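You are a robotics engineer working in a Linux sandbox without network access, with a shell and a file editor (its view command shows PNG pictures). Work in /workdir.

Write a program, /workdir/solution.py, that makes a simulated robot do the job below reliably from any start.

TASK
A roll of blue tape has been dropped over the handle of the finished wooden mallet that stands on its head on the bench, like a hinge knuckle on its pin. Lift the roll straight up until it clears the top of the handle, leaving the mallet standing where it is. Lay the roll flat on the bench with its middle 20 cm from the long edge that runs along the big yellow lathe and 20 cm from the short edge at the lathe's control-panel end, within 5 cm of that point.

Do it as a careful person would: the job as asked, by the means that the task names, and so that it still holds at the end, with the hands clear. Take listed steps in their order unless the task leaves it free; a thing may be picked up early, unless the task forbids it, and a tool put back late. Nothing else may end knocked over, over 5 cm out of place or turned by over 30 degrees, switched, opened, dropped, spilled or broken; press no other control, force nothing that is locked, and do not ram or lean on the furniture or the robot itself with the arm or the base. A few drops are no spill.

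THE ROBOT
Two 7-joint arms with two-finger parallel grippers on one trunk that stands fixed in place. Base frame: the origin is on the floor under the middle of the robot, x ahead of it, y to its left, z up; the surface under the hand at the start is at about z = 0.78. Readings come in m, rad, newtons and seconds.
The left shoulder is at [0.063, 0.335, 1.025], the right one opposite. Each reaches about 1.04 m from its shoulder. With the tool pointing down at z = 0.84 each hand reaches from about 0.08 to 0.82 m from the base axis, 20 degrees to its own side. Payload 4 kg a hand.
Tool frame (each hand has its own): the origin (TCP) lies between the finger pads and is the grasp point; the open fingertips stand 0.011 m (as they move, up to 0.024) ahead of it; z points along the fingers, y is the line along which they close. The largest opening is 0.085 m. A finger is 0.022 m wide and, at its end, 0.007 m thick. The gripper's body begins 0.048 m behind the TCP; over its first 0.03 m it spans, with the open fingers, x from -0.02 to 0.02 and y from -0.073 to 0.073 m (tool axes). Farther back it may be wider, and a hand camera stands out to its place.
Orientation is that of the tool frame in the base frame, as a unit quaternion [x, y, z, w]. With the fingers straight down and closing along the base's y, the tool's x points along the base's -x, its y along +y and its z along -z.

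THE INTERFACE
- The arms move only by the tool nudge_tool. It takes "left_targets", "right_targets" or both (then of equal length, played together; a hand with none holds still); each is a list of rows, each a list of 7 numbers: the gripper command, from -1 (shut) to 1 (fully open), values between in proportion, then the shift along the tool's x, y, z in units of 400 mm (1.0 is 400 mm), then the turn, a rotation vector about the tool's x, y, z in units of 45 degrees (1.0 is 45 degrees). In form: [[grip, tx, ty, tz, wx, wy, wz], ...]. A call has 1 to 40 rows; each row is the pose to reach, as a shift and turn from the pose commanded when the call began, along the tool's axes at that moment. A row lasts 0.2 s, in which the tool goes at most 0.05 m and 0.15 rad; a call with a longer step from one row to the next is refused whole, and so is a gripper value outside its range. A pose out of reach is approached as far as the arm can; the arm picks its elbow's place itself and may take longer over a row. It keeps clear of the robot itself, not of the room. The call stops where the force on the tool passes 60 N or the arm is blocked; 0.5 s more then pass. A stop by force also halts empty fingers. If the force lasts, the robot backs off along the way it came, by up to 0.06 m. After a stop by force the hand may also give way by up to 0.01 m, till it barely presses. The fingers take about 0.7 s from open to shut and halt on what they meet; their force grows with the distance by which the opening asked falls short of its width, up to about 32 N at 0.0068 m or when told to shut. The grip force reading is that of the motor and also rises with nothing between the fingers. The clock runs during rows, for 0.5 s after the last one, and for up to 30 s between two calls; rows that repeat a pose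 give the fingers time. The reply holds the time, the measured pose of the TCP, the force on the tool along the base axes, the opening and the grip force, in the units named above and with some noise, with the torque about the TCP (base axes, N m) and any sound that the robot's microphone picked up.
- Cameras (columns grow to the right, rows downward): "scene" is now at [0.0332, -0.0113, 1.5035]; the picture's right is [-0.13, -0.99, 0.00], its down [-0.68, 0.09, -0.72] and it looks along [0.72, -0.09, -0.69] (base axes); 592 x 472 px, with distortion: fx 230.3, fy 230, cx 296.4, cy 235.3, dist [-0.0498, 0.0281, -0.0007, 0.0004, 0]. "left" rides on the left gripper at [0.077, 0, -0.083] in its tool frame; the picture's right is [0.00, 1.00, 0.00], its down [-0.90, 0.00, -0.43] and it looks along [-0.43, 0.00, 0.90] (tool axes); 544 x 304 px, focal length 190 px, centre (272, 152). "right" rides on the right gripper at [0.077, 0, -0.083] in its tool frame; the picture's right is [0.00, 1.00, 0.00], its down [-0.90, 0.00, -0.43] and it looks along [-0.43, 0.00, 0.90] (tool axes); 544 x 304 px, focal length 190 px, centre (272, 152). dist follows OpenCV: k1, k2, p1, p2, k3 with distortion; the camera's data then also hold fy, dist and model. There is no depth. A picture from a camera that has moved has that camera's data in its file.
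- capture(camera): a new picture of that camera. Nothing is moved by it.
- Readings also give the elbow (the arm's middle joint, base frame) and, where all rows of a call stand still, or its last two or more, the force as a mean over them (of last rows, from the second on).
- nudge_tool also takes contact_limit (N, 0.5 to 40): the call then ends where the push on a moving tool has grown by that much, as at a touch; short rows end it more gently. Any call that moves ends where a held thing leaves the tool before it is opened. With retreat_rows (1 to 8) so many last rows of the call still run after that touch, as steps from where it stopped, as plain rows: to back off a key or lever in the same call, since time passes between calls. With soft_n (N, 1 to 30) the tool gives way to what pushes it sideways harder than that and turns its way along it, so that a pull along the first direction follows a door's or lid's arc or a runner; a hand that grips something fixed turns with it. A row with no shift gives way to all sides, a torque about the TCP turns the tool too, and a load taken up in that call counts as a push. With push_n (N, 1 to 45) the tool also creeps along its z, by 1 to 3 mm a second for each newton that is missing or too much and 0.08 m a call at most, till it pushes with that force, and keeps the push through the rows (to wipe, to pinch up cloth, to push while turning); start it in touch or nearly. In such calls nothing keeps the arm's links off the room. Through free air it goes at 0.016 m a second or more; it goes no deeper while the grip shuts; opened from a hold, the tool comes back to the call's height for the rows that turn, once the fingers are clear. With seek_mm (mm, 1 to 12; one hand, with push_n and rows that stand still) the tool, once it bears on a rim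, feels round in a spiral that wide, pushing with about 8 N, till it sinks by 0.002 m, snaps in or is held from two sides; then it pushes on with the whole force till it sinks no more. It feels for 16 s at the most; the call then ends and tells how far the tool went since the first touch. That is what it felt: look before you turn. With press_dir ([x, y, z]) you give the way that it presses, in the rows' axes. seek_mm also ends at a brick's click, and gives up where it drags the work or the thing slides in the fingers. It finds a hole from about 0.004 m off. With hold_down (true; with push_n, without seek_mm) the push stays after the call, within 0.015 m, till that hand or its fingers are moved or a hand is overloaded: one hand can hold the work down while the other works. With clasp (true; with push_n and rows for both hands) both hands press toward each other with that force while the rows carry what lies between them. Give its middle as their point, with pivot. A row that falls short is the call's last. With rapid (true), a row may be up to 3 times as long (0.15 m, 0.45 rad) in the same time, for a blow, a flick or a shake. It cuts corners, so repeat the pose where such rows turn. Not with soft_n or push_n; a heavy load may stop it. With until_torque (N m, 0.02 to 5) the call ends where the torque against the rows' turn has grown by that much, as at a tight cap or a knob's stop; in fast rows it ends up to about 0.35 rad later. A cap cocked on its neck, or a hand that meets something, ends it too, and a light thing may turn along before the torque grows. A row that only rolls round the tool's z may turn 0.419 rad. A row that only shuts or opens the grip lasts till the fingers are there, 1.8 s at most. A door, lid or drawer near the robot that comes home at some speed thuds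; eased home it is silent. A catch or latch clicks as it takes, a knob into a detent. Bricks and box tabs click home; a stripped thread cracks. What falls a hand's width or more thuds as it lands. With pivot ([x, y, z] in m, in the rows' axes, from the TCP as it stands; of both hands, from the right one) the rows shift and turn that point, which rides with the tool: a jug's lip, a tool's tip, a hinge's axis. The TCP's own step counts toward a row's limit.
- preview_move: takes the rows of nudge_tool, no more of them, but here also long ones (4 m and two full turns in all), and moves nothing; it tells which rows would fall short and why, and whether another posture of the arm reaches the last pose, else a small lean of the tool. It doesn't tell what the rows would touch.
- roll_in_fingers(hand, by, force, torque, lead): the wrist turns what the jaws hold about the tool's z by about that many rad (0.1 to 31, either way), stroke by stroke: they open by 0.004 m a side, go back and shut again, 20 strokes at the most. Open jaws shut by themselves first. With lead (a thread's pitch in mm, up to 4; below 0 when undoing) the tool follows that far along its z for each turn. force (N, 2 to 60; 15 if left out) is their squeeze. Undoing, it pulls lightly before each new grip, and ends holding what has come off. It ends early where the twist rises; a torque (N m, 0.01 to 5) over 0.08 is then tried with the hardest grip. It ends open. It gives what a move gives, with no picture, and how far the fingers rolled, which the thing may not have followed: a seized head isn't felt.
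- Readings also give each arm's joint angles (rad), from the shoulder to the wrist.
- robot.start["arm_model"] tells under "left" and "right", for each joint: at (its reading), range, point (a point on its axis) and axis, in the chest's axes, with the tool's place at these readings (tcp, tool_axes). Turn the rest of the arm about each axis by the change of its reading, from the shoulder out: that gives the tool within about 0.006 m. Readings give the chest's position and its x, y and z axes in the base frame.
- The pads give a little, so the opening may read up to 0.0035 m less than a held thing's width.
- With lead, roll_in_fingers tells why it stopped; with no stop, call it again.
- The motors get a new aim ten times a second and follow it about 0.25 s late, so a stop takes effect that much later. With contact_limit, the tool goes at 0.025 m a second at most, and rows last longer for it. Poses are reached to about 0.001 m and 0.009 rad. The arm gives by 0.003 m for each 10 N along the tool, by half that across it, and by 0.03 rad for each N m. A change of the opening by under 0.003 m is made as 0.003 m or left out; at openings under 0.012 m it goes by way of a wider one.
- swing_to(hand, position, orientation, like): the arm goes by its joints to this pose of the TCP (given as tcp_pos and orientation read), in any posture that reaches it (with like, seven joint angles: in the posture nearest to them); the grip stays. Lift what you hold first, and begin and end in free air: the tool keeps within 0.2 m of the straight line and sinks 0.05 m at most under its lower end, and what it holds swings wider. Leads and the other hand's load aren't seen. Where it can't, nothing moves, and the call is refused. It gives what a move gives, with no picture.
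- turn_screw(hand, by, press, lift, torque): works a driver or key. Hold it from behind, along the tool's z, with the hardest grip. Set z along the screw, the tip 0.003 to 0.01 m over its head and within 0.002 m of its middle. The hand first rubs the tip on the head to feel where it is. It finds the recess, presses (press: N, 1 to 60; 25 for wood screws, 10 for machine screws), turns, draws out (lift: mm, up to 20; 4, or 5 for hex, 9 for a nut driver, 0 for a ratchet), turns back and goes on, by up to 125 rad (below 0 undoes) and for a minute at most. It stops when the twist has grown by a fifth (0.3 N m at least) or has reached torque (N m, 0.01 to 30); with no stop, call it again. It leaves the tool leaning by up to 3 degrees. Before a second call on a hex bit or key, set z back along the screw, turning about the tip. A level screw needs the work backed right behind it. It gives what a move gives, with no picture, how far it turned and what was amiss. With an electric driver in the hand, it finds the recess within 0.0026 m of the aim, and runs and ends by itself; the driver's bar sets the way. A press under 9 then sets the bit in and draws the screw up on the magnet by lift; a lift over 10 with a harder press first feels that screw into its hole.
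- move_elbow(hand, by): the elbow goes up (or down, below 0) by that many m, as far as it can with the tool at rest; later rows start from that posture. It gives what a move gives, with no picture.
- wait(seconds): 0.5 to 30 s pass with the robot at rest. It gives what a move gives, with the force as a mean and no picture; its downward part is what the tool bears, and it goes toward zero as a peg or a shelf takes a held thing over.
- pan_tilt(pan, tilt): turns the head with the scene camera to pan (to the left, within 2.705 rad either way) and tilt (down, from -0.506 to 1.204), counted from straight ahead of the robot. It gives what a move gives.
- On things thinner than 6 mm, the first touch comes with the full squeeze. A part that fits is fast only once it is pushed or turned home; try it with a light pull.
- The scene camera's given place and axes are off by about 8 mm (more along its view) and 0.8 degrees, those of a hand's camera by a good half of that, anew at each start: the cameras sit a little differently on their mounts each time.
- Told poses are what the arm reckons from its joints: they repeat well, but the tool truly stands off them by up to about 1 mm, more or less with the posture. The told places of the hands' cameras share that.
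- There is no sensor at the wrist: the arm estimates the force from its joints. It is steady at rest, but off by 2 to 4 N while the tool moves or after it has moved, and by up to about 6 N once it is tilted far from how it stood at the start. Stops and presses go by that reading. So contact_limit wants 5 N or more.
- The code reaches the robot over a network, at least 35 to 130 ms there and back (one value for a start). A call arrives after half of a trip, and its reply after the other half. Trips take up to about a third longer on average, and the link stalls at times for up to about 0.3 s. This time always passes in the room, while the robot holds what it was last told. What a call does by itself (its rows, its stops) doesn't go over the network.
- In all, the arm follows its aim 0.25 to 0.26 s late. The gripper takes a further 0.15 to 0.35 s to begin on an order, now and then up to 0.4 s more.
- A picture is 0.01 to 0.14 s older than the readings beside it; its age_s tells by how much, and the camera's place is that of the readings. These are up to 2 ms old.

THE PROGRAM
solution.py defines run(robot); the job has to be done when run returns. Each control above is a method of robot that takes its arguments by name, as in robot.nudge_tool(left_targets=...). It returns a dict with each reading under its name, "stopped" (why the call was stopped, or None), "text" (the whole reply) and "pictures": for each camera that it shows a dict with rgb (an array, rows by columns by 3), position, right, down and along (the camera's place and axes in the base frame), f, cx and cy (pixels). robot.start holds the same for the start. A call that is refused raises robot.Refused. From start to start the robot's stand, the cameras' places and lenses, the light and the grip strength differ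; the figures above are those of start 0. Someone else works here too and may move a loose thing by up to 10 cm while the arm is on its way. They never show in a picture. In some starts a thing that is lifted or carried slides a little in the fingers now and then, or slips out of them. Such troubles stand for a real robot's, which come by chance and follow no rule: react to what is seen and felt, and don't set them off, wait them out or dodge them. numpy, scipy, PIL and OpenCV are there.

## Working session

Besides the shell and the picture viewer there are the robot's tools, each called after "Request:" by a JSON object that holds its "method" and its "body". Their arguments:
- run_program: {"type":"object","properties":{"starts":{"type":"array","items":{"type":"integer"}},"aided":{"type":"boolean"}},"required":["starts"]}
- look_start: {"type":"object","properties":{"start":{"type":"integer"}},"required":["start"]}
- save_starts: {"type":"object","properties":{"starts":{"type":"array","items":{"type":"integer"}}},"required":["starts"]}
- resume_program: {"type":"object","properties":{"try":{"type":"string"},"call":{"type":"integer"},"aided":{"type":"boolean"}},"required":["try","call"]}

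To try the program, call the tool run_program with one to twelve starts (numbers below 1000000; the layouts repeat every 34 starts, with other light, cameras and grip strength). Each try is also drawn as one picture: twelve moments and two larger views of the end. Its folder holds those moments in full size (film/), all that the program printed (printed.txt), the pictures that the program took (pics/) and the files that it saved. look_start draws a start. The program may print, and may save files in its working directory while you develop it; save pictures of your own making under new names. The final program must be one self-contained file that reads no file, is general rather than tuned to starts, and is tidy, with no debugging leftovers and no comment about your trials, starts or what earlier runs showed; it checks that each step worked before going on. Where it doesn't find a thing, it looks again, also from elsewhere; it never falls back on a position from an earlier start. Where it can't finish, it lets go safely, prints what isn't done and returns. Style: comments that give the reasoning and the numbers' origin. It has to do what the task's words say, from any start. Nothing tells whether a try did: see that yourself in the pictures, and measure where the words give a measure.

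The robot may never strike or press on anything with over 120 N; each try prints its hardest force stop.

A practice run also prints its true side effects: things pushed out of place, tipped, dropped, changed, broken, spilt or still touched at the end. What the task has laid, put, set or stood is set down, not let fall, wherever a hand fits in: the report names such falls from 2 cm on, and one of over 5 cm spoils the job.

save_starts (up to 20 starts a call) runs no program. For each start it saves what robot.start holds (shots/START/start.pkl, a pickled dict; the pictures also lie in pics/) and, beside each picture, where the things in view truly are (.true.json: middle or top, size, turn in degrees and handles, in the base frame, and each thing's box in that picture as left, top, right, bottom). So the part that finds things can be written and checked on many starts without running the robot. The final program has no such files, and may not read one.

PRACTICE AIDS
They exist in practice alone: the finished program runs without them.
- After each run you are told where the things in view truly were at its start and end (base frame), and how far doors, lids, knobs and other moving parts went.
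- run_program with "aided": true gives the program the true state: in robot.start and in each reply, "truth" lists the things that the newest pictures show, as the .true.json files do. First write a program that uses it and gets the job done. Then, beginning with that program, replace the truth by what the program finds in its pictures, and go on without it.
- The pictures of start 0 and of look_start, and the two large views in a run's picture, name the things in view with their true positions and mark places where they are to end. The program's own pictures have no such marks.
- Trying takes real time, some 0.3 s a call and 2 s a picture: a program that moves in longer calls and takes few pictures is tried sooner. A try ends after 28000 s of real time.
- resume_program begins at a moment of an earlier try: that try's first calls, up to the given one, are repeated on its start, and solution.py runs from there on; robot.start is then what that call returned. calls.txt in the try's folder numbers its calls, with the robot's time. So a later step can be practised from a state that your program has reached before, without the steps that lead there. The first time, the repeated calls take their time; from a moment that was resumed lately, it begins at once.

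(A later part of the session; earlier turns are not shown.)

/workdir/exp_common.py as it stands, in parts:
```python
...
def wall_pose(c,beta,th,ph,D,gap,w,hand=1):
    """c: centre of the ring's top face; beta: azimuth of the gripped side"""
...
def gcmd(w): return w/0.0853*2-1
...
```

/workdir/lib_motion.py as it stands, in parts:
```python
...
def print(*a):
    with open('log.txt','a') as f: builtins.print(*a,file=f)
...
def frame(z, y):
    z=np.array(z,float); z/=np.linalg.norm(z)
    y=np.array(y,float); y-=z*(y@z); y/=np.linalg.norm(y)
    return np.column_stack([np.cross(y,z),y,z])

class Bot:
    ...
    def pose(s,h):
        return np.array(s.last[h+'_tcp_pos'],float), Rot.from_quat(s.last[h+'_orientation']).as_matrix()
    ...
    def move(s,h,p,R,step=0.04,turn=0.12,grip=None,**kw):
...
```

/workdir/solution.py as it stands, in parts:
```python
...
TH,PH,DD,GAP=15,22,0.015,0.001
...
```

```bash
cd /workdir; for s in 0 3 4 5 9; do echo == $s; grep '##' runs/008_start$s/log.txt | tr -d "[](),'" | tail -n +3; done
```

```text
== 0
## in 10.8 0.53 -0.07 0.91 0 -90.0 0.53 -0.07 0.92 0 -90.0 0.0336 0.0  -5. -45.  36. 
## shut 13.3 0.523 -0.069 0.913 14 -92.0 0.53 -0.07 0.921 0 -90.0 0.0176 31.9  -4. -45.  33. 
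## up0 14.3 0.524 -0.067 0.923 15 -91.0 0.53 -0.07 0.92 0 -90.0 0.0176 32.2  -4. -45.  33. 
## up1 15.8 0.523 -0.069 0.943 15 -92.0 0.53 -0.07 0.92 0 -90.0 0.0176 32.1  -4. -46.  33. 
## up2 17.2 0.518 -0.079 0.907 25 -88.0 0.53 -0.07 0.92 0 -90.0 0.0 26.0 -11. -12. 110. stopped in row 5 left hand: the held thing left 
== 3
## in 11.4 0.58 -0.02 0.91 0 -90.0 0.58 -0.02 0.92 0 -90.0 0.0337 0.1  -4. -45.  37. 
## shut 13.9 0.572 -0.018 0.911 15 -91.0 0.58 -0.02 0.921 0 -90.0 0.0178 43.3  -3. -44.  33. 
## up0 14.9 0.573 -0.019 0.924 15 -91.0 0.58 -0.02 0.92 0 -90.0 0.0178 43.8  -3. -44.  33. 
## up1 16.3 0.572 -0.019 0.943 15 -92.0 0.58 -0.02 0.92 0 -90.0 0.0178 43.9  -3. -44.  33. 
## up2 17.9 0.571 -0.018 0.993 15 -91.0 0.58 -0.02 0.92 0 -90.0 0.0178 43.6  -3. -44.  33. 
## up3 19.8 0.572 -0.019 1.052 15 -91.0 0.58 -0.02 0.92 0 -90.0 0.0178 43.1  -3. -44.  34. 
## up4 21.6 0.571 -0.018 1.123 15 -91.0 0.58 -0.02 0.92 0 -90.0 0.0178 44.3  -3. -44.  33. 
## c0 24.7 0.71 0.013 1.104 2 -91.0 0.58 -0.02 0.92 0 -90.0 0.0178 44.0  -3. -44.  32. 
## c1 26.7 0.765 0.026 0.98 1 -91.0 0.58 -0.02 0.92 0 -90.0 0.0178 44.2  -3. -43.  33. 
## c2 28.5 0.786 0.031 0.952 1 -91.0 0.58 -0.02 0.92 0 -90.0 0.0178 43.9  -3. -45.  33. 
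## c3 31.5 0.816 0.037 0.866 1 -91.0 0.58 -0.02 0.92 0 -90.0 0.0178 43.2  -2. -45.  33. 
## touch 37.6 0.827 0.04 0.793 1 -91.0 0.58 -0.02 0.92 0 -90.0 0.0178 44.1  -3. -45.  33. stopped in row 28 left hand: the force on the to
## open 39.0 0.826 0.04 0.792 0 -91.0 0.58 -0.02 0.92 0 -90.0 0.0363 0.1  -3. -44.  34. 
## off 40.8 0.826 0.04 0.792 0 -91.0 0.58 -0.02 0.92 0 -90.0 0.0363 0.1  -7. -42.  49. 
## end 42.3 0.826 0.04 0.792 0 -91.0 0.58 -0.02 0.92 0 -90.0 0.0363 0.1 -12. -41.  71. 
== 4
## in 10.8 0.53 -0.07 0.91 0 -90.0 0.53 -0.07 0.92 0 -90.0 0.0341 0.1  -4. -44.  36. 
## shut 13.2 0.523 -0.068 0.912 13 -90.0 0.53 -0.07 0.921 0 -90.0 0.018 27.1  -3. -44.  33. 
## up0 14.2 0.523 -0.07 0.925 17 -91.0 0.53 -0.07 0.92 0 -90.0 0.0176 28.3  -2. -46.  32. 
## up1 15.6 0.521 -0.069 0.948 21 -92.0 0.53 -0.07 0.92 0 -90.0 0.0172 28.1  -1. -45.  30. 
## up2 17.1 0.521 -0.069 0.996 20 -92.0 0.53 -0.07 0.92 0 -90.0 0.0167 28.0  -1. -46.  30. 
## up3 18.9 0.521 -0.069 1.058 21 -92.0 0.53 -0.07 0.92 0 -90.0 0.0167 27.1  -2. -45.  29. 
## up4 20.7 0.521 -0.068 1.127 21 -92.0 0.53 -0.07 0.92 0 -90.0 0.0167 27.7  -2. -45.  29. 
## c0 23.7 0.657 -0.038 1.101 4 -90.0 0.53 -0.07 0.92 0 -90.0 0.0167 27.8  -2. -46.  30. 
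## c1 26.0 0.715 -0.025 0.98 3 -90.0 0.53 -0.07 0.92 0 -90.0 0.0167 28.1  -2. -45.  30. 
## c2 27.5 0.725 -0.021 0.967 2 -90.0 0.53 -0.07 0.92 0 -90.0 0.0167 27.8  -2. -46.  29. 
## c3 30.6 0.761 -0.014 0.872 3 -90.0 0.53 -0.07 0.92 0 -90.0 0.0167 28.0  -3. -46.  29. 
## touch 37.3 0.777 -0.009 0.794 2 -90.0 0.53 -0.07 0.92 0 -90.0 0.0167 27.7  -2. -46.  29. stopped in row 31 left hand: the force on the to
## open 38.9 0.785 -0.009 0.793 0 -80.0 0.53 -0.07 0.92 0 -90.0 0.0361 0.1  -4. -53.  29. 
## off 40.6 0.792 0.005 0.794 1 -76.0 0.53 -0.07 0.92 0 -90.0 0.0361 0.1 -23. -57.  39. 
## end 42.1 0.798 0.025 0.793 0 -74.0 0.53 -0.07 0.92 0 -90.0 0.0361 0.0 -50. -59.  57. 
== 5
## in 11.4 0.58 -0.07 0.91 0 -90.0 0.58 -0.07 0.92 0 -90.0 0.034 0.1  -6. -45.  35. 
## shut 14.3 0.573 -0.068 0.912 13 -91.0 0.58 -0.07 0.92 0 -90.0 0.0181 23.3  -4. -44.  33. 
## up0 15.4 0.572 -0.068 0.923 15 -91.0 0.58 -0.07 0.92 0 -90.0 0.0181 23.4  -4. -44.  33. 
## up1 16.9 0.572 -0.068 0.943 14 -91.0 0.58 -0.07 0.92 0 -90.0 0.0181 23.8  -4. -44.  33. 
## up2 18.8 0.571 -0.068 0.993 15 -92.0 0.58 -0.07 0.92 0 -90.0 0.0181 23.5  -3. -44.  33. 
## up3 20.8 0.572 -0.068 1.053 15 -91.0 0.58 -0.07 0.92 0 -90.0 0.0181 23.8  -4. -44.  33. 
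## up4 22.7 0.572 -0.068 1.123 15 -91.0 0.58 -0.07 0.92 0 -90.0 0.0181 23.8  -3. -44.  32. 
## c0 25.3 0.696 -0.04 1.103 3 -91.0 0.58 -0.07 0.92 0 -90.0 0.0181 23.9  -4. -45.  32. 
## c1 28.2 0.737 -0.03 1.026 1 -90.0 0.58 -0.07 0.92 0 -90.0 0.0181 24.1  -3. -44.  32. 
## c2 30.6 0.753 -0.025 1.002 2 -90.0 0.58 -0.07 0.92 0 -90.0 0.0181 24.4  -4. -45.  32. 
## c3 33.5 0.786 -0.018 0.924 1 -90.0 0.58 -0.07 0.92 0 -90.0 0.0181 23.6  -4. -45.  32. 
## touch 41.9 0.811 -0.01 0.833 1 -90.0 0.58 -0.07 0.92 0 -90.0 0.0175 23.5  -4. -45.  32. 
## open 43.2 0.791 0.015 0.793 0 -107.0 0.58 -0.07 0.92 0 -90.0 0.0356 0.1 -32. -13.  62. 
## off 44.6 0.791 0.015 0.793 0 -107.0 0.58 -0.07 0.92 0 -90.0 0.0356 0.0 -38. -12.  81. 
## end 45.8 0.791 0.015 0.793 0 -107.0 0.58 -0.07 0.92 0 -90.0 0.0356 0.0 -41. -11.  93. 
== 9
## in 11.0 0.58 -0.07 0.91 0 -90.0 0.58 -0.07 0.92 0 -90.0 0.034 0.1  -3. -45.  36. 
## shut 13.5 0.573 -0.068 0.911 13 -91.0 0.58 -0.07 0.921 0 -90.0 0.0181 21.1  -4. -43.  34. 
## up0 14.5 0.572 -0.069 0.922 15 -92.0 0.58 -0.07 0.92 0 -90.0 0.0177 20.7  -3. -44.  34. 
## up1 15.9 0.572 -0.068 0.944 15 -92.0 0.58 -0.07 0.92 0 -90.0 0.0177 20.9  -3. -45.  33. 
## up2 17.5 0.573 -0.069 0.993 15 -92.0 0.58 -0.07 0.92 0 -90.0 0.0177 20.8  -3. -45.  34. 
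## up3 19.1 0.572 -0.068 1.053 15 -91.0 0.58 -0.07 0.92 0 -90.0 0.0177 20.5  -4. -44.  33. 
## up4 21.0 0.572 -0.068 1.123 17 -92.0 0.58 -0.07 0.92 0 -90.0 0.0173 20.9  -3. -45.  33. 
## c0 23.3 0.689 -0.042 1.105 4 -91.0 0.58 -0.07 0.92 0 -90.0 0.0173 21.2  -3. -45.  32. 
## c1 25.5 0.711 -0.036 1.066 3 -91.0 0.58 -0.07 0.92 0 -90.0 0.0173 20.8  -3. -45.  31. 
## c2 27.8 0.731 -0.031 1.035 3 -91.0 0.58 -0.07 0.92 0 -90.0 0.0173 20.8  -3. -45.  32. 
## c3 30.6 0.766 -0.021 0.957 3 -90.0 0.58 -0.07 0.92 0 -90.0 0.0173 21.2  -4. -45.  33. 
## touch 34.3 0.775 -0.044 0.806 172 44.0 0.58 -0.07 0.92 0 -90.0 0.0 15.4  -7. -33. 144. stopped in row 16 left hand: the held thing left
## open 35.7 0.792 -0.106 0.794 178 58.0 0.58 -0.07 0.92 0 -90.0 0.0359 0.0  43. -63. 173. 
## off 37.0 0.83 -0.112 0.807 165 25.0 0.58 -0.07 0.92 0 -90.0 0.0359 0.1   38. -101.  181. 
## end 38.6 0.851 -0.097 0.792 180 -14.0 0.58 -0.07 0.92 0 -90.0 0.0359 0.1   11. -115.  203. 
```

```bash
cd /workdir; cat > exp_rec.py <<'E'
def mkrec(b,robot):
    def rec(tag,save=True):
        r=robot.capture(camera='left')
        if save: pickle.dump(dict(pic=r['pictures']['left'],read={k:v for k,v in r.items() if k!='pictures'},last={k:v for k,v in b.last.items() if k!='pictures'},truth=r['truth']),open(tag+'.pkl','wb'))
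        T={x['name'][:7]:x for x in r['truth']}
        q,Q=b.pose('left')
        rel=Q.T@(np.array(T['masking']['centre'])-q) if 'masking' in T else np.zeros(3)
        print('##',tag,b.last['time_s'],*[(T[k]['centre'],T[k]['tilt']) for k in('masking',) if k in T],T['finishe']['centre'] if 'finishe' in T and tag in('in','half','shut','lift') else '',b.last['left_width'],round(b.last['left_finger_force']),np.round(rel*1e3).astype(int),(b.last['stopped'] or '')[:18])
        return T
    return rec
E
cat > exp4.py <<'E'
def run(robot):
    b=Bot(robot); rec=mkrec(b,robot)
    T={x['name'][:7]:x for x in robot.start['truth']}
    c=np.array(T['masking']['centre']); c[2]=0.923
    D=frame([0,0,-1],[0,1,0])
    b.move('right',np.array([0.33,-0.38,1.15]),D)
    beta=np.radians(150); w=0.034
    p,R,dn,out=wall_pose(c,beta,np.radians(TH),np.radians(PH),DD,GAP,w,hand=-1)
    rad=np.array([np.cos(beta),np.sin(beta),0])
    b.move('left',p-dn*0.08+rad*0.04+[0,0,0.04],R,grip=gcmd(w))
    b.move('left',p-dn*0.025,R,step=0.02)
    b.move('left',p,R,step=0.003); rec('in')
    b.move('left',p-out*0.001,R,grip=gcmd(0.024),step=0.002); rec('half')
    b.move('left',p+rad*0.002+[0,0,0.008],R,step=0.002); rec('lift')
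    b.move('left',p+rad*0.002+[0,0,0.008],R,grip=-1); rec('shut')
    b.move('left',p+rad*0.007+[0,0,0.03],R,step=0.01)
    b.move('left',p+rad*0.007+[0,0,0.20],R,step=0.03); T=rec('up')
    if b.last['left_width']<0.01: return
    p2,R2=b.pose('left'); cc=np.array(T['masking']['centre'])
    K=Rot.from_rotvec(np.cross(rad,[0,0,1])*np.radians(T['masking']['tilt'])).as_matrix()
    off=K@(p2-cc); R3=K@R2
    goal=c+[-0.12,0.09,0]; goal[2]=0.78
    b.move('left',goal+off+[0,0,0.32],R3,step=0.04)
    b.move('left',goal+off+[0,0,0.03],R3,step=0.04); rec('low')
    b.move('left',goal+off+[0,0,0.0125-0.01],R3,step=0.003,contact_limit=6)
    p4,R4=b.pose('left')
    b.move('left',p4,R4,grip=gcmd(0.04))
    b.move('left',p4+[0,0,0.05],R4,step=0.01); T=rec('off')
    c=np.array(T['masking']['centre']); c[2]=0.805
    p,R,dn,out=wall_pose(c,beta,0,0,0.021,0.010,0.04,hand=-1)
    b.move('left',p+[0,0,0.04],R); b.move('left',p,R,step=0.005); b.move('left',p,R,grip=-1); rec('shut2')
    for i in range(12):
        b.move('left',p+[0,0,0.04 if i%2 else 0.25],R,step=0.03); rec(f'm{i}',False)
        if b.last['left_width']<0.01: return
E
(cat lib_motion.py exp_common.py exp_rec.py; echo "TH,PH,DD,GAP=0,22,0.013,0.001"; cat exp4.py) > solution.py
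```

```text
(no output)
```

Request:
{"method": "run_program", "body": {"starts": [0,4,5,9], "aided": true}}

```text
start 0: the program ran to its end; ended at 57 s after 49 calls; force stops 0; side effects: masking tape is still touched; picture: runs/009_start0/film.png
truly, at the start (base frame, m): masking tape middle [0.53, -0.07, 0.91], turned -90.0 degrees; turning bench top [0.71, -0.445, 0.78], turned -90.0 degrees; finished carving mallet middle [0.53, -0.07, 0.92], turned -90.0 degrees
truly, at the end (base frame, m): masking tape middle [0.412, 0.02, 0.831], turned -77.0 degrees; turning bench top [0.71, -0.445, 0.78], turned -90.0 degrees; finished carving mallet middle [0.53, -0.07, 0.92], turned -90.0 degrees; left bench drawer middle [0.438, -0.178, 0.651], slid to 0.0 (shut 0.0, open 0.34); centre punch middle [0.517, -0.328, 0.786], turned -86.0 degrees; caliper leg middle [0.596, -0.312, 0.784], turned to 0.0 degrees (shut 0.0, open 45.0); coarse sanding block middle [0.53, -0.54, 0.795], turned -94.0 degrees
truly, parts that move: left bench drawer slides from 0 (shut) to 340 (open) mm: 0 at the start, 0 to 0 on the way, 0 at the end; caliper leg turns from 0 (shut) to 45 (open) degrees: 0 at the start, 0 to 0 on the way, 0 at the end

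start 4: the program ran to its end; ended at 16 s after 14 calls; force stops 0; side effects: none; picture: runs/009_start4/film.png
truly, at the start (base frame, m): masking tape middle [0.53, -0.07, 0.91], turned -90.0 degrees; turning bench top [0.71, -0.445, 0.78], turned -90.0 degrees; finished carving mallet middle [0.53, -0.07, 0.92], turned -90.0 degrees
truly, at the end (base frame, m): masking tape middle [0.528, -0.069, 0.91], turned -90.0 degrees; turning bench top [0.71, -0.445, 0.78], turned -90.0 degrees; finished carving mallet middle [0.53, -0.07, 0.92], turned -90.0 degrees; centre punch middle [0.517, -0.328, 0.786], turned -86.0 degrees; coarse sanding block middle [0.53, -0.54, 0.795], turned -94.0 degrees
truly, parts that move: left bench drawer slides from 0 (shut) to 340 (open) mm: 0 at the start, 0 to 0 on the way, 0 at the end; caliper leg turns from 0 (shut) to 45 (open) degrees: 0 at the start, 0 to 0 on the way, 0 at the end

start 5: the program ran to its end; ended at 43 s after 35 calls; force stops 0; side effects: none; picture: runs/009_start5/film.png
truly, at the start (base frame, m): masking tape middle [0.58, -0.07, 0.91], turned -90.0 degrees; turning bench top [0.76, -0.445, 0.78], turned -90.0 degrees; finished carving mallet middle [0.58, -0.07, 0.92], turned -90.0 degrees
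truly, at the end (base frame, m): masking tape middle [0.462, 0.019, 0.792], turned -99.0 degrees; turning bench top [0.76, -0.445, 0.78], turned -90.0 degrees; finished carving mallet middle [0.58, -0.07, 0.92], turned -90.0 degrees; left bench drawer middle [0.488, -0.178, 0.651], slid to 0.0 (shut 0.0, open 0.34); centre punch middle [0.567, -0.328, 0.786], turned -86.0 degrees; caliper leg middle [0.646, -0.311, 0.784], turned to 0.0 degrees (shut 0.0, open 45.0)
truly, parts that move: left bench drawer slides from 0 (shut) to 340 (open) mm: 0 at the start, 0 to 0 on the way, 0 at the end; caliper leg turns from 0 (shut) to 45 (open) degrees: 0 at the start, 0 to 0 on the way, 0 at the end

start 9: the program ran to its end; ended at 41 s after 35 calls; force stops 0; side effects: none; picture: runs/009_start9/film.png
truly, at the start (base frame, m): masking tape middle [0.58, -0.07, 0.91], turned -90.0 degrees; turning bench top [0.76, -0.445, 0.78], turned -90.0 degrees; finished carving mallet middle [0.58, -0.07, 0.92], turned -90.0 degrees
truly, at the end (base frame, m): masking tape middle [0.461, 0.02, 0.792], turned -88.0 degrees; turning bench top [0.76, -0.445, 0.78], turned -90.0 degrees; finished carving mallet middle [0.58, -0.07, 0.92], turned -90.0 degrees; left bench drawer middle [0.488, -0.178, 0.651], slid to 0.0 (shut 0.0, open 0.34); centre punch middle [0.567, -0.328, 0.786], turned -86.0 degrees
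truly, parts that move: left bench drawer slides from 0 (shut) to 340 (open) mm: 0 at the start, 0 to 0 on the way, 0 at the end; caliper leg turns from 0 (shut) to 45 (open) degrees: 0 at the start, 0 to 0 on the way, 0 at the end
```

```bash
cd /workdir; for s in 0 4 5 9; do echo == $s; grep '##' runs/009_start$s/log.txt | tr -d "[](),'#" | tr -s ' '; done
```

```text
== 0
 in 8.9 0.53 -0.07 0.91 0 0.53 -0.07 0.92 0.0336 0 0 -44 36 
 half 10.2 0.529 -0.069 0.91 2 0.53 -0.07 0.92 0.0244 1 0 -43 36 
 lift 11.9 0.529 -0.069 0.91 3 0.53 -0.07 0.92 0.0235 0 -1 -42 44 
 shut 13.2 0.529 -0.069 0.91 3 0.53 -0.07 0.92 0.0212 32 0 -42 43 
 up 16.2 0.524 -0.066 1.102 4 0.0212 32 0 -42 43 
 low 19.9 0.409 0.02 0.81 2 0.0212 32 0 -41 43 
 off 25.2 0.411 0.02 0.792 0 0.0399 0 1 -28 92 
 shut2 30.1 0.412 0.02 0.793 0 0.0191 32 0 -47 14 
 m0 32.5 0.411 0.021 1.043 0 0.0191 32 0 -47 14 
 m1 34.8 0.412 0.019 0.833 0 0.0191 32 -1 -47 14 
 m2 37.0 0.412 0.021 1.043 0 0.0191 32 0 -46 14 
 m3 39.3 0.411 0.02 0.833 0 0.0191 32 0 -47 14 
 m4 41.5 0.413 0.02 1.042 0 0.0191 32 -1 -47 15 
 m5 43.8 0.411 0.02 0.832 0 0.0191 32 0 -47 15 
 m6 45.9 0.412 0.02 1.042 1 0.0191 32 0 -47 14 
 m7 48.0 0.413 0.02 0.833 0 0.0191 32 -1 -47 14 
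 m8 50.3 0.412 0.02 1.043 1 0.0181 32 0 -47 15 
 m9 52.6 0.41 0.019 0.83 1 0.0168 32 0 -46 15 
 m10 54.8 0.413 0.021 1.042 1 0.0168 32 -1 -46 15 
 m11 57.1 0.411 0.02 0.831 1 0.0168 31 0 -46 15 
== 4
 in 8.8 0.53 -0.07 0.91 0 0.53 -0.07 0.92 0.0341 0 -1 -45 36 
 half 10.1 0.529 -0.07 0.91 2 0.53 -0.07 0.92 0.0249 2 1 -43 35 
 lift 11.7 0.529 -0.069 0.91 3 0.53 -0.07 0.92 0.024 0 -1 -42 44 
 shut 12.9 0.528 -0.069 0.91 4 0.53 -0.07 0.92 0.0209 28 0 -42 44 
 up 16.0 0.528 -0.069 0.91 4 0.0 22 1 26 223 
== 5
 in 9.2 0.58 -0.07 0.91 0 0.58 -0.07 0.92 0.034 0 0 -45 35 
 half 10.7 0.579 -0.069 0.91 3 0.58 -0.07 0.92 0.0243 0 -1 -42 36 
 lift 12.4 0.578 -0.069 0.91 3 0.58 -0.07 0.92 0.024 0 1 -42 43 
 shut 13.8 0.578 -0.069 0.91 4 0.58 -0.07 0.92 0.0213 24 0 -41 44 
 up 17.1 0.573 -0.066 1.102 4 0.0213 24 0 -42 43 
 low 20.9 0.46 0.019 0.811 3 0.0208 24 0 -42 42 
 off 26.2 0.46 0.019 0.792 0 0.04 0 0 -26 92 
 shut2 31.2 0.46 0.019 0.793 0 0.0197 24 0 -46 13 
 m0 33.8 0.461 0.02 1.043 0 0.0197 24 0 -46 14 
 m1 36.2 0.46 0.02 0.832 0 0.0197 24 0 -46 14 
 m2 38.5 0.46 0.019 1.043 0 0.0197 24 0 -46 15 
 m3 41.0 0.46 0.019 0.826 0 0.0192 23 -1 -46 20 
 m4 42.5 0.462 0.019 0.792 0 0.0 19 -1 -47 141 stopped in row 4 
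== 9
 in 8.9 0.58 -0.07 0.91 0 0.58 -0.07 0.92 0.034 0 0 -45 37 
 half 10.3 0.579 -0.069 0.91 2 0.58 -0.07 0.92 0.0243 0 0 -42 35 
 lift 11.9 0.578 -0.069 0.91 4 0.58 -0.07 0.92 0.0239 0 -1 -41 43 
 shut 13.2 0.578 -0.068 0.911 5 0.58 -0.07 0.92 0.0213 21 0 -42 41 
 up 16.2 0.573 -0.067 1.103 5 0.0213 21 1 -42 41 
 low 19.9 0.46 0.02 0.81 0 0.0213 22 0 -42 41 
 off 25.4 0.461 0.02 0.792 0 0.0405 0 0 -28 90 
 shut2 30.2 0.462 0.02 0.793 0 0.0196 21 -1 -47 14 
 m0 32.6 0.46 0.021 1.043 1 0.0196 21 0 -46 14 
 m1 34.9 0.461 0.019 0.831 1 0.0196 21 0 -46 15 
 m2 37.1 0.462 0.02 1.043 0 0.0196 21 0 -46 15 
 m3 39.3 0.461 0.019 0.832 0 0.0196 20 0 -46 14 
 m4 41.1 0.461 0.02 0.792 0 0.0 15 0 -46 207 stopped in row 6 
```

```bash
cd /workdir; ls; cat lib_motion.py; cat exp_common.py; cat exp_rec.py; cat geo.py
```

```text
clear.py
clear2.py
exp1.py
exp2.py
exp3.py
exp4.py
exp_common.py
exp_rec.py
geo.py
lib_motion.py
pics
runs
shots
show.py
show2.py
solution.py
start0
tab.py
import numpy as np, cv2, pickle, builtins
def print(*a):
    with open('log.txt','a') as f: builtins.print(*a,file=f)
from scipy.spatial.transform import Rotation as Rot

def frame(z, y):
    z=np.array(z,float); z/=np.linalg.norm(z)
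    y=np.array(y,float); y-=z*(y@z); y/=np.linalg.norm(y)
    return np.column_stack([np.cross(y,z),y,z])

class Bot:
    def __init__(s, robot):
        s.r=robot; s.last=robot.start; s.grip={'left':1.0,'right':1.0}; s.n=0
    def pose(s,h):
        return np.array(s.last[h+'_tcp_pos'],float), Rot.from_quat(s.last[h+'_orientation']).as_matrix()
    def rows(s,h,way,step=0.04,turn=0.12,grip=None):
        p0,R0=s.pose(h); g=s.grip[h] if grip is None else grip
        out=[]; pa,Ra=p0,R0
        for pb,Rb in way:
            pb=np.array(pb,float)
            rv=Rot.from_matrix(Ra.T@Rb).as_rotvec()
            n=max(1,int(np.ceil(max(np.linalg.norm(pb-pa)/step,np.linalg.norm(rv)/turn))))
            for i in range(1,n+1):
                p=pa+(pb-pa)*i/n; R=Ra@Rot.from_rotvec(rv*i/n).as_matrix()
                out.append([g]+list(R0.T@(p-p0)/0.4)+list(Rot.from_matrix(R0.T@R).as_rotvec()/(np.pi/4)))
            pa,Ra=pb,Rb
        return [[float(v) for v in r] for r in out]
    def move(s,h,p,R,step=0.04,turn=0.12,grip=None,**kw):
        if grip is not None: s.grip[h]=grip
        while True:
            rows=s.rows(h,[(p,R)],step,turn)
            s.last=s.r.nudge_tool(**{h+'_targets':rows[:40]},**kw)
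            if len(rows)<=40 or s.last['stopped']: break
        q,Q=s.pose(h)
        print('move',h,np.round(p,4),'err',np.round(q-p,4),round(Rot.from_matrix(Q.T@R).magnitude(),3),s.last['stopped'],'F',s.last[h+'_wrist_force'],'w',s.last[h+'_width'],'pics',list(s.last.get('pictures',{})))
        return s.last
    def shot(s,cam,name=None):
        r=s.r.capture(camera=cam)
        pic=r['pictures'][cam]
        if name: pickle.dump(dict(pic=pic,read={k:v for k,v in s.last.items() if k!='pictures'},truth=r.get('truth')),open(name+'.pkl','wb'))
        return pic
CAM=np.array([0.077,0,-0.083])
def look_pose(eye,target,right):
    """tool pose that puts the hand camera at eye looking at target"""
    a=np.array(target,float)-eye; a/=np.linalg.norm(a)
    r=np.array(right,float); r-=a*(r@a); r/=np.linalg.norm(r)
    d=np.cross(a,r)
    C=np.column_stack([r,d,a]); Ct=np.column_stack([[0,1,0],[-0.9028,0,-0.43],[-0.43,0,0.9028]])
    R=C@Ct.T; R=Rot.from_matrix(R).as_matrix()
    return np.array(eye)-R@CAM,R
def tipz(w): return 0.011+np.sqrt(0.0575**2-(w/2-0.0057)**2)-0.044
def wall_pose(c,beta,th,ph,D,gap,w,hand=1):
    """c: centre of the ring's top face; beta: azimuth of the gripped side"""
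    r=np.array([np.cos(beta),np.sin(beta),0]); up=np.array([0,0,1.]); t=np.cross(r,up)*hand
    out=r*np.cos(ph)-up*np.sin(ph); dn=-r*np.sin(ph)-up*np.cos(ph)
    z=dn*np.cos(th)+t*np.sin(th); x=t*np.cos(th)-dn*np.sin(th)
    R=np.column_stack([x,np.cross(z,x),z])
    tc=(D*np.tan(th)-min(D/np.tan(th+1e-6),0.022/np.cos(th)))/2
    corner=c+t*tc+r*0.036+D*dn+out*(w/2-gap)
    return corner-R@np.array([-0.011,0,tipz(w)]),R,dn,out
def gcmd(w): return w/0.0853*2-1
def tr(b,tag):
    r=b.r.capture(camera='right'); 
    pickle.dump(dict(pic=r['pictures']['right']),open(tag+'_r.pkl','wb'))
    T={x['name'][:7]:x for x in r['truth']}
    r=b.r.capture(camera='left'); 
    pickle.dump(dict(pic=r['pictures']['left'],read={k:v for k,v in b.last.items() if k!='pictures'},truth=r['truth']),open(tag+'_l.pkl','wb'))
    T.update({x['name'][:7]:x for x in r['truth']})
    print('##',tag,[(k,T[k]['centre'],T[k]['tilt'],T[k]['yaw'],T[k]['foot_top_z']) for k in('masking','finishe') if k in T],b.last['left_width'],b.last['left_finger_force'],b.last['left_wrist_force'])
    return T
def mkrec(b,robot):
    def rec(tag,save=True):
        r=robot.capture(camera='left')
        if save: pickle.dump(dict(pic=r['pictures']['left'],read={k:v for k,v in r.items() if k!='pictures'},last={k:v for k,v in b.last.items() if k!='pictures'},truth=r['truth']),open(tag+'.pkl','wb'))
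        T={x['name'][:7]:x for x in r['truth']}
        q,Q=b.pose('left')
        rel=Q.T@(np.array(T['masking']['centre'])-q) if 'masking' in T else np.zeros(3)
        print('##',tag,b.last['time_s'],*[(T[k]['centre'],T[k]['tilt']) for k in('masking',) if k in T],T['finishe']['centre'] if 'finishe' in T and tag in('in','half','shut','lift') else '',b.last['left_width'],round(b.last['left_finger_force']),np.round(rel*1e3).astype(int),(b.last['stopped'] or '')[:18])
        return T
    return rec
import numpy as np,cv2,pickle
def project(pic,P):
    P=np.asarray(P,float); d=P-pic['position']
    z=d@pic['along']; x=d@pic['right']/z; y=d@pic['down']/z
    if 'dist' in pic:
        k1,k2,p1,p2,k3=pic['dist']; r2=x*x+y*y; k=1+k1*r2+k2*r2**2+k3*r2**3
        x,y=x*k+2*p1*x*y+p2*(r2+2*x*x), y*k+p1*(r2+2*y*y)+2*p2*x*y
    return np.stack([pic['cx']+pic['f']*x,pic['cy']+pic.get('fy',pic['f'])*y],-1),z
def rect(pic,o,u,v,nu,nv,res):
    a,b=np.meshgrid(np.arange(nu)*res,np.arange(nv)*res)
    P=np.array(o)+a[...,None]*np.array(u)+b[...,None]*np.array(v)
    q,z=project(pic,P); q[z<=0]=-10
    return cv2.remap(np.ascontiguousarray(pic['rgb']),(q[...,0]-.5).astype('f4'),(q[...,1]-.5).astype('f4'),cv2.INTER_CUBIC)
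```

```bash
cd /workdir; cat exp3.py; echo ------; cat exp4.py; echo -----; cat clear2.py; ls runs runs/007_start0 shots/0 shots/0/pics; cat start0/pics/000_scene.json; cat start0/pics/000_left.json
```

```text
def run(robot):
    b=Bot(robot)
    T={x['name'][:7]:x for x in robot.start['truth']}
    c=np.array(T['masking']['centre']); c[2]=0.923
    goal=np.array(T['turning']['top'])+[0.04,0.42,0]
    D=frame([0,0,-1],[0,1,0])
    b.move('right',np.array([0.33,-0.38,1.15]),D)
    beta=np.radians(165); w=0.034
    p,R,dn,out=wall_pose(c,beta,np.radians(TH),np.radians(PH),DD,GAP,w,hand=-1)
    rad=np.array([np.cos(beta),np.sin(beta),0])
    def rec(tag):
        r=robot.capture(camera='left')
        pickle.dump(dict(pic=r['pictures']['left'],read={k:v for k,v in r.items() if k!='pictures'},last={k:v for k,v in b.last.items() if k!='pictures'},truth=r['truth']),open(tag+'.pkl','wb'))
        T={x['name'][:7]:x for x in r['truth']}
        q,Q=b.pose('left')
        rel=Q.T@(np.array(T['masking']['centre'])-q) if 'masking' in T else np.zeros(3)
        print('##',tag,b.last['time_s'],*[(T[k]['centre'],T[k]['tilt'],T[k]['yaw']) for k in('masking','finishe') if k in T],b.last['left_width'],b.last['left_finger_force'],np.round(rel*1e3),(b.last['stopped'] or '')[:50])
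        return T
    b.move('left',*look_pose(goal+[-0.10,0,0.36],goal,[-0.5,-1,0]),) if False else None
    b.move('left',p-dn*0.08+rad*0.04+[0,0,0.04],R,grip=gcmd(w)); T=rec('far')
    b.move('left',p-dn*0.03+rad*0.02,R,step=0.02); T=rec('near')
    c2=np.array(T['masking']['centre']); c2[2]=0.923; p=p+c2-c; c=c2
    b.move('left',p-dn*0.025,R,step=0.005)
    b.move('left',p,R,step=0.003); rec('in')
    b.move('left',p+rad*0.005,R,grip=gcmd(0.026),step=0.002)
    b.move('left',p+rad*0.005,R,grip=-1); rec('shut')
    for i,h in enumerate((0.01,0.03,0.08,0.14,0.21)):
        b.move('left',p+rad*0.007+[0,0,h],R,step=0.006 if h<0.05 else 0.012); T=rec(f'up{i}')
        if b.last['left_width']<0.01: return
    p2,R2=b.pose('left'); cc=np.array(T['masking']['centre'])
    K=Rot.from_rotvec(np.cross(rad,[0,0,1])*np.radians(T['masking']['tilt'])).as_matrix()
    off=K@(p2-cc); R3=K@R2
    goal=goal+[0.03,0.015,0]
    for i,(u,h) in enumerate(((0.6,0.32),(0.75,0.2),(1,0.12),(1,0.05))):
        q=cc+(goal-cc)*u; q[2]=0.78+h
        b.move('left',q+off,R3,step=0.02); rec(f'c{i}')
        if b.last['left_width']<0.01: return
    b.move('left',goal+off+[0,0,0.0125-0.01],R3,step=0.003,contact_limit=6); rec('touch')
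    p4,R4=b.pose('left')
    b.move('left',p4,R4,grip=gcmd(0.036)); rec('open')
    b.move('left',p4+[0,0,0.04],R4,step=0.01); rec('off')
    b.move('left',p4+[0,0,0.15],R4); rec('end')
------
def run(robot):
    b=Bot(robot); rec=mkrec(b,robot)
    T={x['name'][:7]:x for x in robot.start['truth']}
    c=np.array(T['masking']['centre']); c[2]=0.923
    D=frame([0,0,-1],[0,1,0])
    b.move('right',np.array([0.33,-0.38,1.15]),D)
    beta=np.radians(150); w=0.034
    p,R,dn,out=wall_pose(c,beta,np.radians(TH),np.radians(PH),DD,GAP,w,hand=-1)
    rad=np.array([np.cos(beta),np.sin(beta),0])
    b.move('left',p-dn*0.08+rad*0.04+[0,0,0.04],R,grip=gcmd(w))
    b.move('left',p-dn*0.025,R,step=0.02)
    b.move('left',p,R,step=0.003); rec('in')
    b.move('left',p-out*0.001,R,grip=gcmd(0.024),step=0.002); rec('half')
    b.move('left',p+rad*0.002+[0,0,0.008],R,step=0.002); rec('lift')
    b.move('left',p+rad*0.002+[0,0,0.008],R,grip=-1); rec('shut')
    b.move('left',p+rad*0.007+[0,0,0.03],R,step=0.01)
    b.move('left',p+rad*0.007+[0,0,0.20],R,step=0.03); T=rec('up')
    if b.last['left_width']<0.01: return
    p2,R2=b.pose('left'); cc=np.array(T['masking']['centre'])
    K=Rot.from_rotvec(np.cross(rad,[0,0,1])*np.radians(T['masking']['tilt'])).as_matrix()
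    off=K@(p2-cc); R3=K@R2
    goal=c+[-0.12,0.09,0]; goal[2]=0.78
    b.move('left',goal+off+[0,0,0.32],R3,step=0.04)
    b.move('left',goal+off+[0,0,0.03],R3,step=0.04); rec('low')
    b.move('left',goal+off+[0,0,0.0125-0.01],R3,step=0.003,contact_limit=6)
    p4,R4=b.pose('left')
    b.move('left',p4,R4,grip=gcmd(0.04))
    b.move('left',p4+[0,0,0.05],R4,step=0.01); T=rec('off')
    c=np.array(T['masking']['centre']); c[2]=0.805
    p,R,dn,out=wall_pose(c,beta,0,0,0.021,0.010,0.04,hand=-1)
    b.move('left',p+[0,0,0.04],R); b.move('left',p,R,step=0.005); b.move('left',p,R,grip=-1); rec('shut2')
    for i in range(12):
        b.move('left',p+[0,0,0.04 if i%2 else 0.25],R,step=0.03); rec(f'm{i}',False)
        if b.last['left_width']<0.01: return
-----
from clear import *
from scipy.optimize import minimize
import sys
for ph in (15,25,35,45,55):
  for th in (0,20,30,40):
    for D in (0.010,0.014):
        w=0.032 if ph<30 else 0.040
        G,tip=gripper(w); G={k:v[::2] for k,v in G.items() if k not in('body','vis','base')}
        t=np.radians(th); tc=(D*np.tan(t)-min(D/np.tan(t+1e-6),0.022/np.cos(t)))/2
        # D: how far the inner pad's deepest corner passes the ring's inner top edge, along the pad
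        best=None
        for g in np.arange(0.0,0.008,0.0005):
            p,R=pose(t,np.radians(ph),D,tc,0.0,tip)
            yr=np.array([0,np.cos(np.radians(ph)),-np.sin(np.radians(ph))]); dn=np.array([0,-np.sin(np.radians(ph)),-np.cos(np.radians(ph))])
            corner=np.array([tc,0.036,0.923])+D*dn+yr*(w/2-g)
            p=corner-R@np.array([-0.011,0,tip])
            m={k:dm(v@R.T+p).min() for k,v in G.items()}; r={k:dr(v@R.T+p).min() for k,v in G.items()}
            s=min(min(m.values()),min(r.values()))
            if best is None or s>best[0]: best=(s,g,m,r,corner+yr*w/2)
        s,g,m,r,c=best
        km=min(m,key=m.get);kr=min(r,key=r.get)
        print(ph,th,D,w,'gap %.4f mallet %s %.4f ring %s %.4f'%(g,km,m[km],kr,r[kr]),'outer tip',c.round(4))
runs:
002_start1
004_start0
005_start0
006_start0
007_start0
007_start1
007_start10
007_start11
007_start2
007_start3
007_start4
007_start5
007_start6
007_start7
007_start8
007_start9
008_start0
008_start3
008_start4
008_start5
008_start9
009_start0
009_start4
009_start5
009_start9

runs/007_start0:
cal_narrow.pkl
cal_open.pkl
calls.txt
end.pkl
far.pkl
film
film.png
in.pkl
low.pkl
near.pkl
off.pkl
open.pkl
over.pkl
pics
printed.txt
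shut.pkl
solution.py
touch.pkl
up1.pkl
up2.pkl

shots/0:
pics
start.pkl

shots/0/pics:
000_left.json
000_left.png
000_left.true.json
000_right.json
000_right.png
000_right.true.json
000_scene.json
000_scene.png
000_scene.true.json
{"position": [0.0332, -0.0113, 1.5035], "right": [-0.1255, -0.9921, 0.0], "down": [-0.6849, 0.0866, -0.7235], "along": [0.7178, -0.0908, -0.6903], "f": 230.3, "cx": 296.4, "cy": 235.3, "fy": 230.0, "dist": [-0.0498, 0.0281, -0.0007, 0.0004, 0], "model": "radial", "age_s": 0.051}{"position": [0.2678, 0.1469, 1.2682], "right": [0.0006, 1.0, 0.0005], "down": [0.9031, -0.0007, 0.4294], "along": [0.4294, 0.0001, -0.9031], "f": 189.6, "cx": 272.0, "cy": 152.0, "age_s": 0.034}
```

View /workdir/start0/pics/000_scene.png

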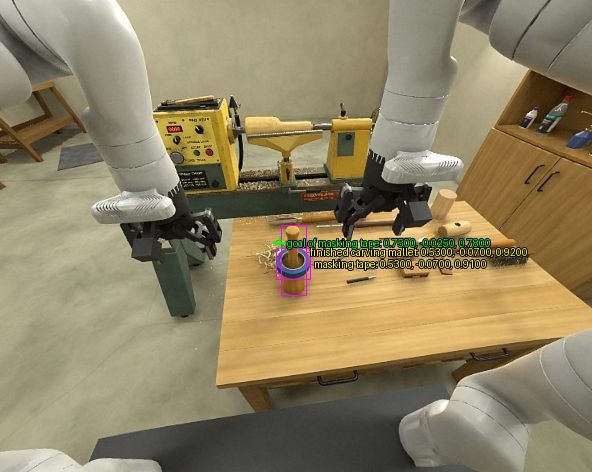

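```bash
cd /workdir; cat show2.py; python show2.py cal_open,cal_narrow,far,near,in,up2 007_start3; python - <<'E'
import pickle
d=pickle.load(open('runs/007_start3/near.pkl','rb'))
print({k:v for k,v in d['pic'].items() if k!='rgb'})
for t in d['truth']:
    if t['name'][:7] in('masking','finishe','turning'): print(t)
print(d['read'].keys()); print(d['read']['text'])
E
```

```text
import cv2,numpy as np,pickle,sys,os
tags=sys.argv[1].split(','); rows=[]
for run in sys.argv[2:]:
    r=[]
    for t in tags:
        f=f'runs/{run}/{t}.pkl'
        b=pickle.load(open(f,'rb'))['pic']['rgb'][:,:,::-1] if os.path.exists(f) else np.zeros((304,544,3),'u1')
        b=cv2.resize(b[50:280,110:380],None,fx=1.4,fy=1.4,interpolation=cv2.INTER_CUBIC); cv2.putText(b,run[4:]+' '+t,(4,16),0,0.55,(0,0,255),2); r.append(b)
    rows.append(np.hstack(r))
cv2.imwrite('pics/z0.png',np.vstack(rows))
{'position': array([ 0.4601, -0.012 ,  1.0654]), 'right': array([-0.9501,  0.0321, -0.3103]), 'down': array([ 0.1107,  0.9647, -0.2389]), 'along': array([ 0.2916, -0.2613, -0.9202]), 'f': 189.6, 'cx': 272.0, 'cy': 152.0, 'age_s': 0.028}
{'name': 'masking tape', 'centre': [0.58, -0.02, 0.91], 'size': [0.112, 0.112, 0.025], 'yaw': -90.0, 'tilt': 0, 'foot_top_z': [0.898, 0.923]}
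{'name': 'turning bench', 'top': [0.76, -0.395, 0.78], 'size': [1.2, 0.44], 'yaw': -90.0}
{'name': 'finished carving mallet', 'centre': [0.58, -0.02, 0.92], 'size': [0.094, 0.094, 0.281], 'yaw': -90.0, 'tilt': 0, 'foot_top_z': [0.78, 1.061]}
dict_keys(['stopped', 'text', 'taken', 'truth'])
taken
```

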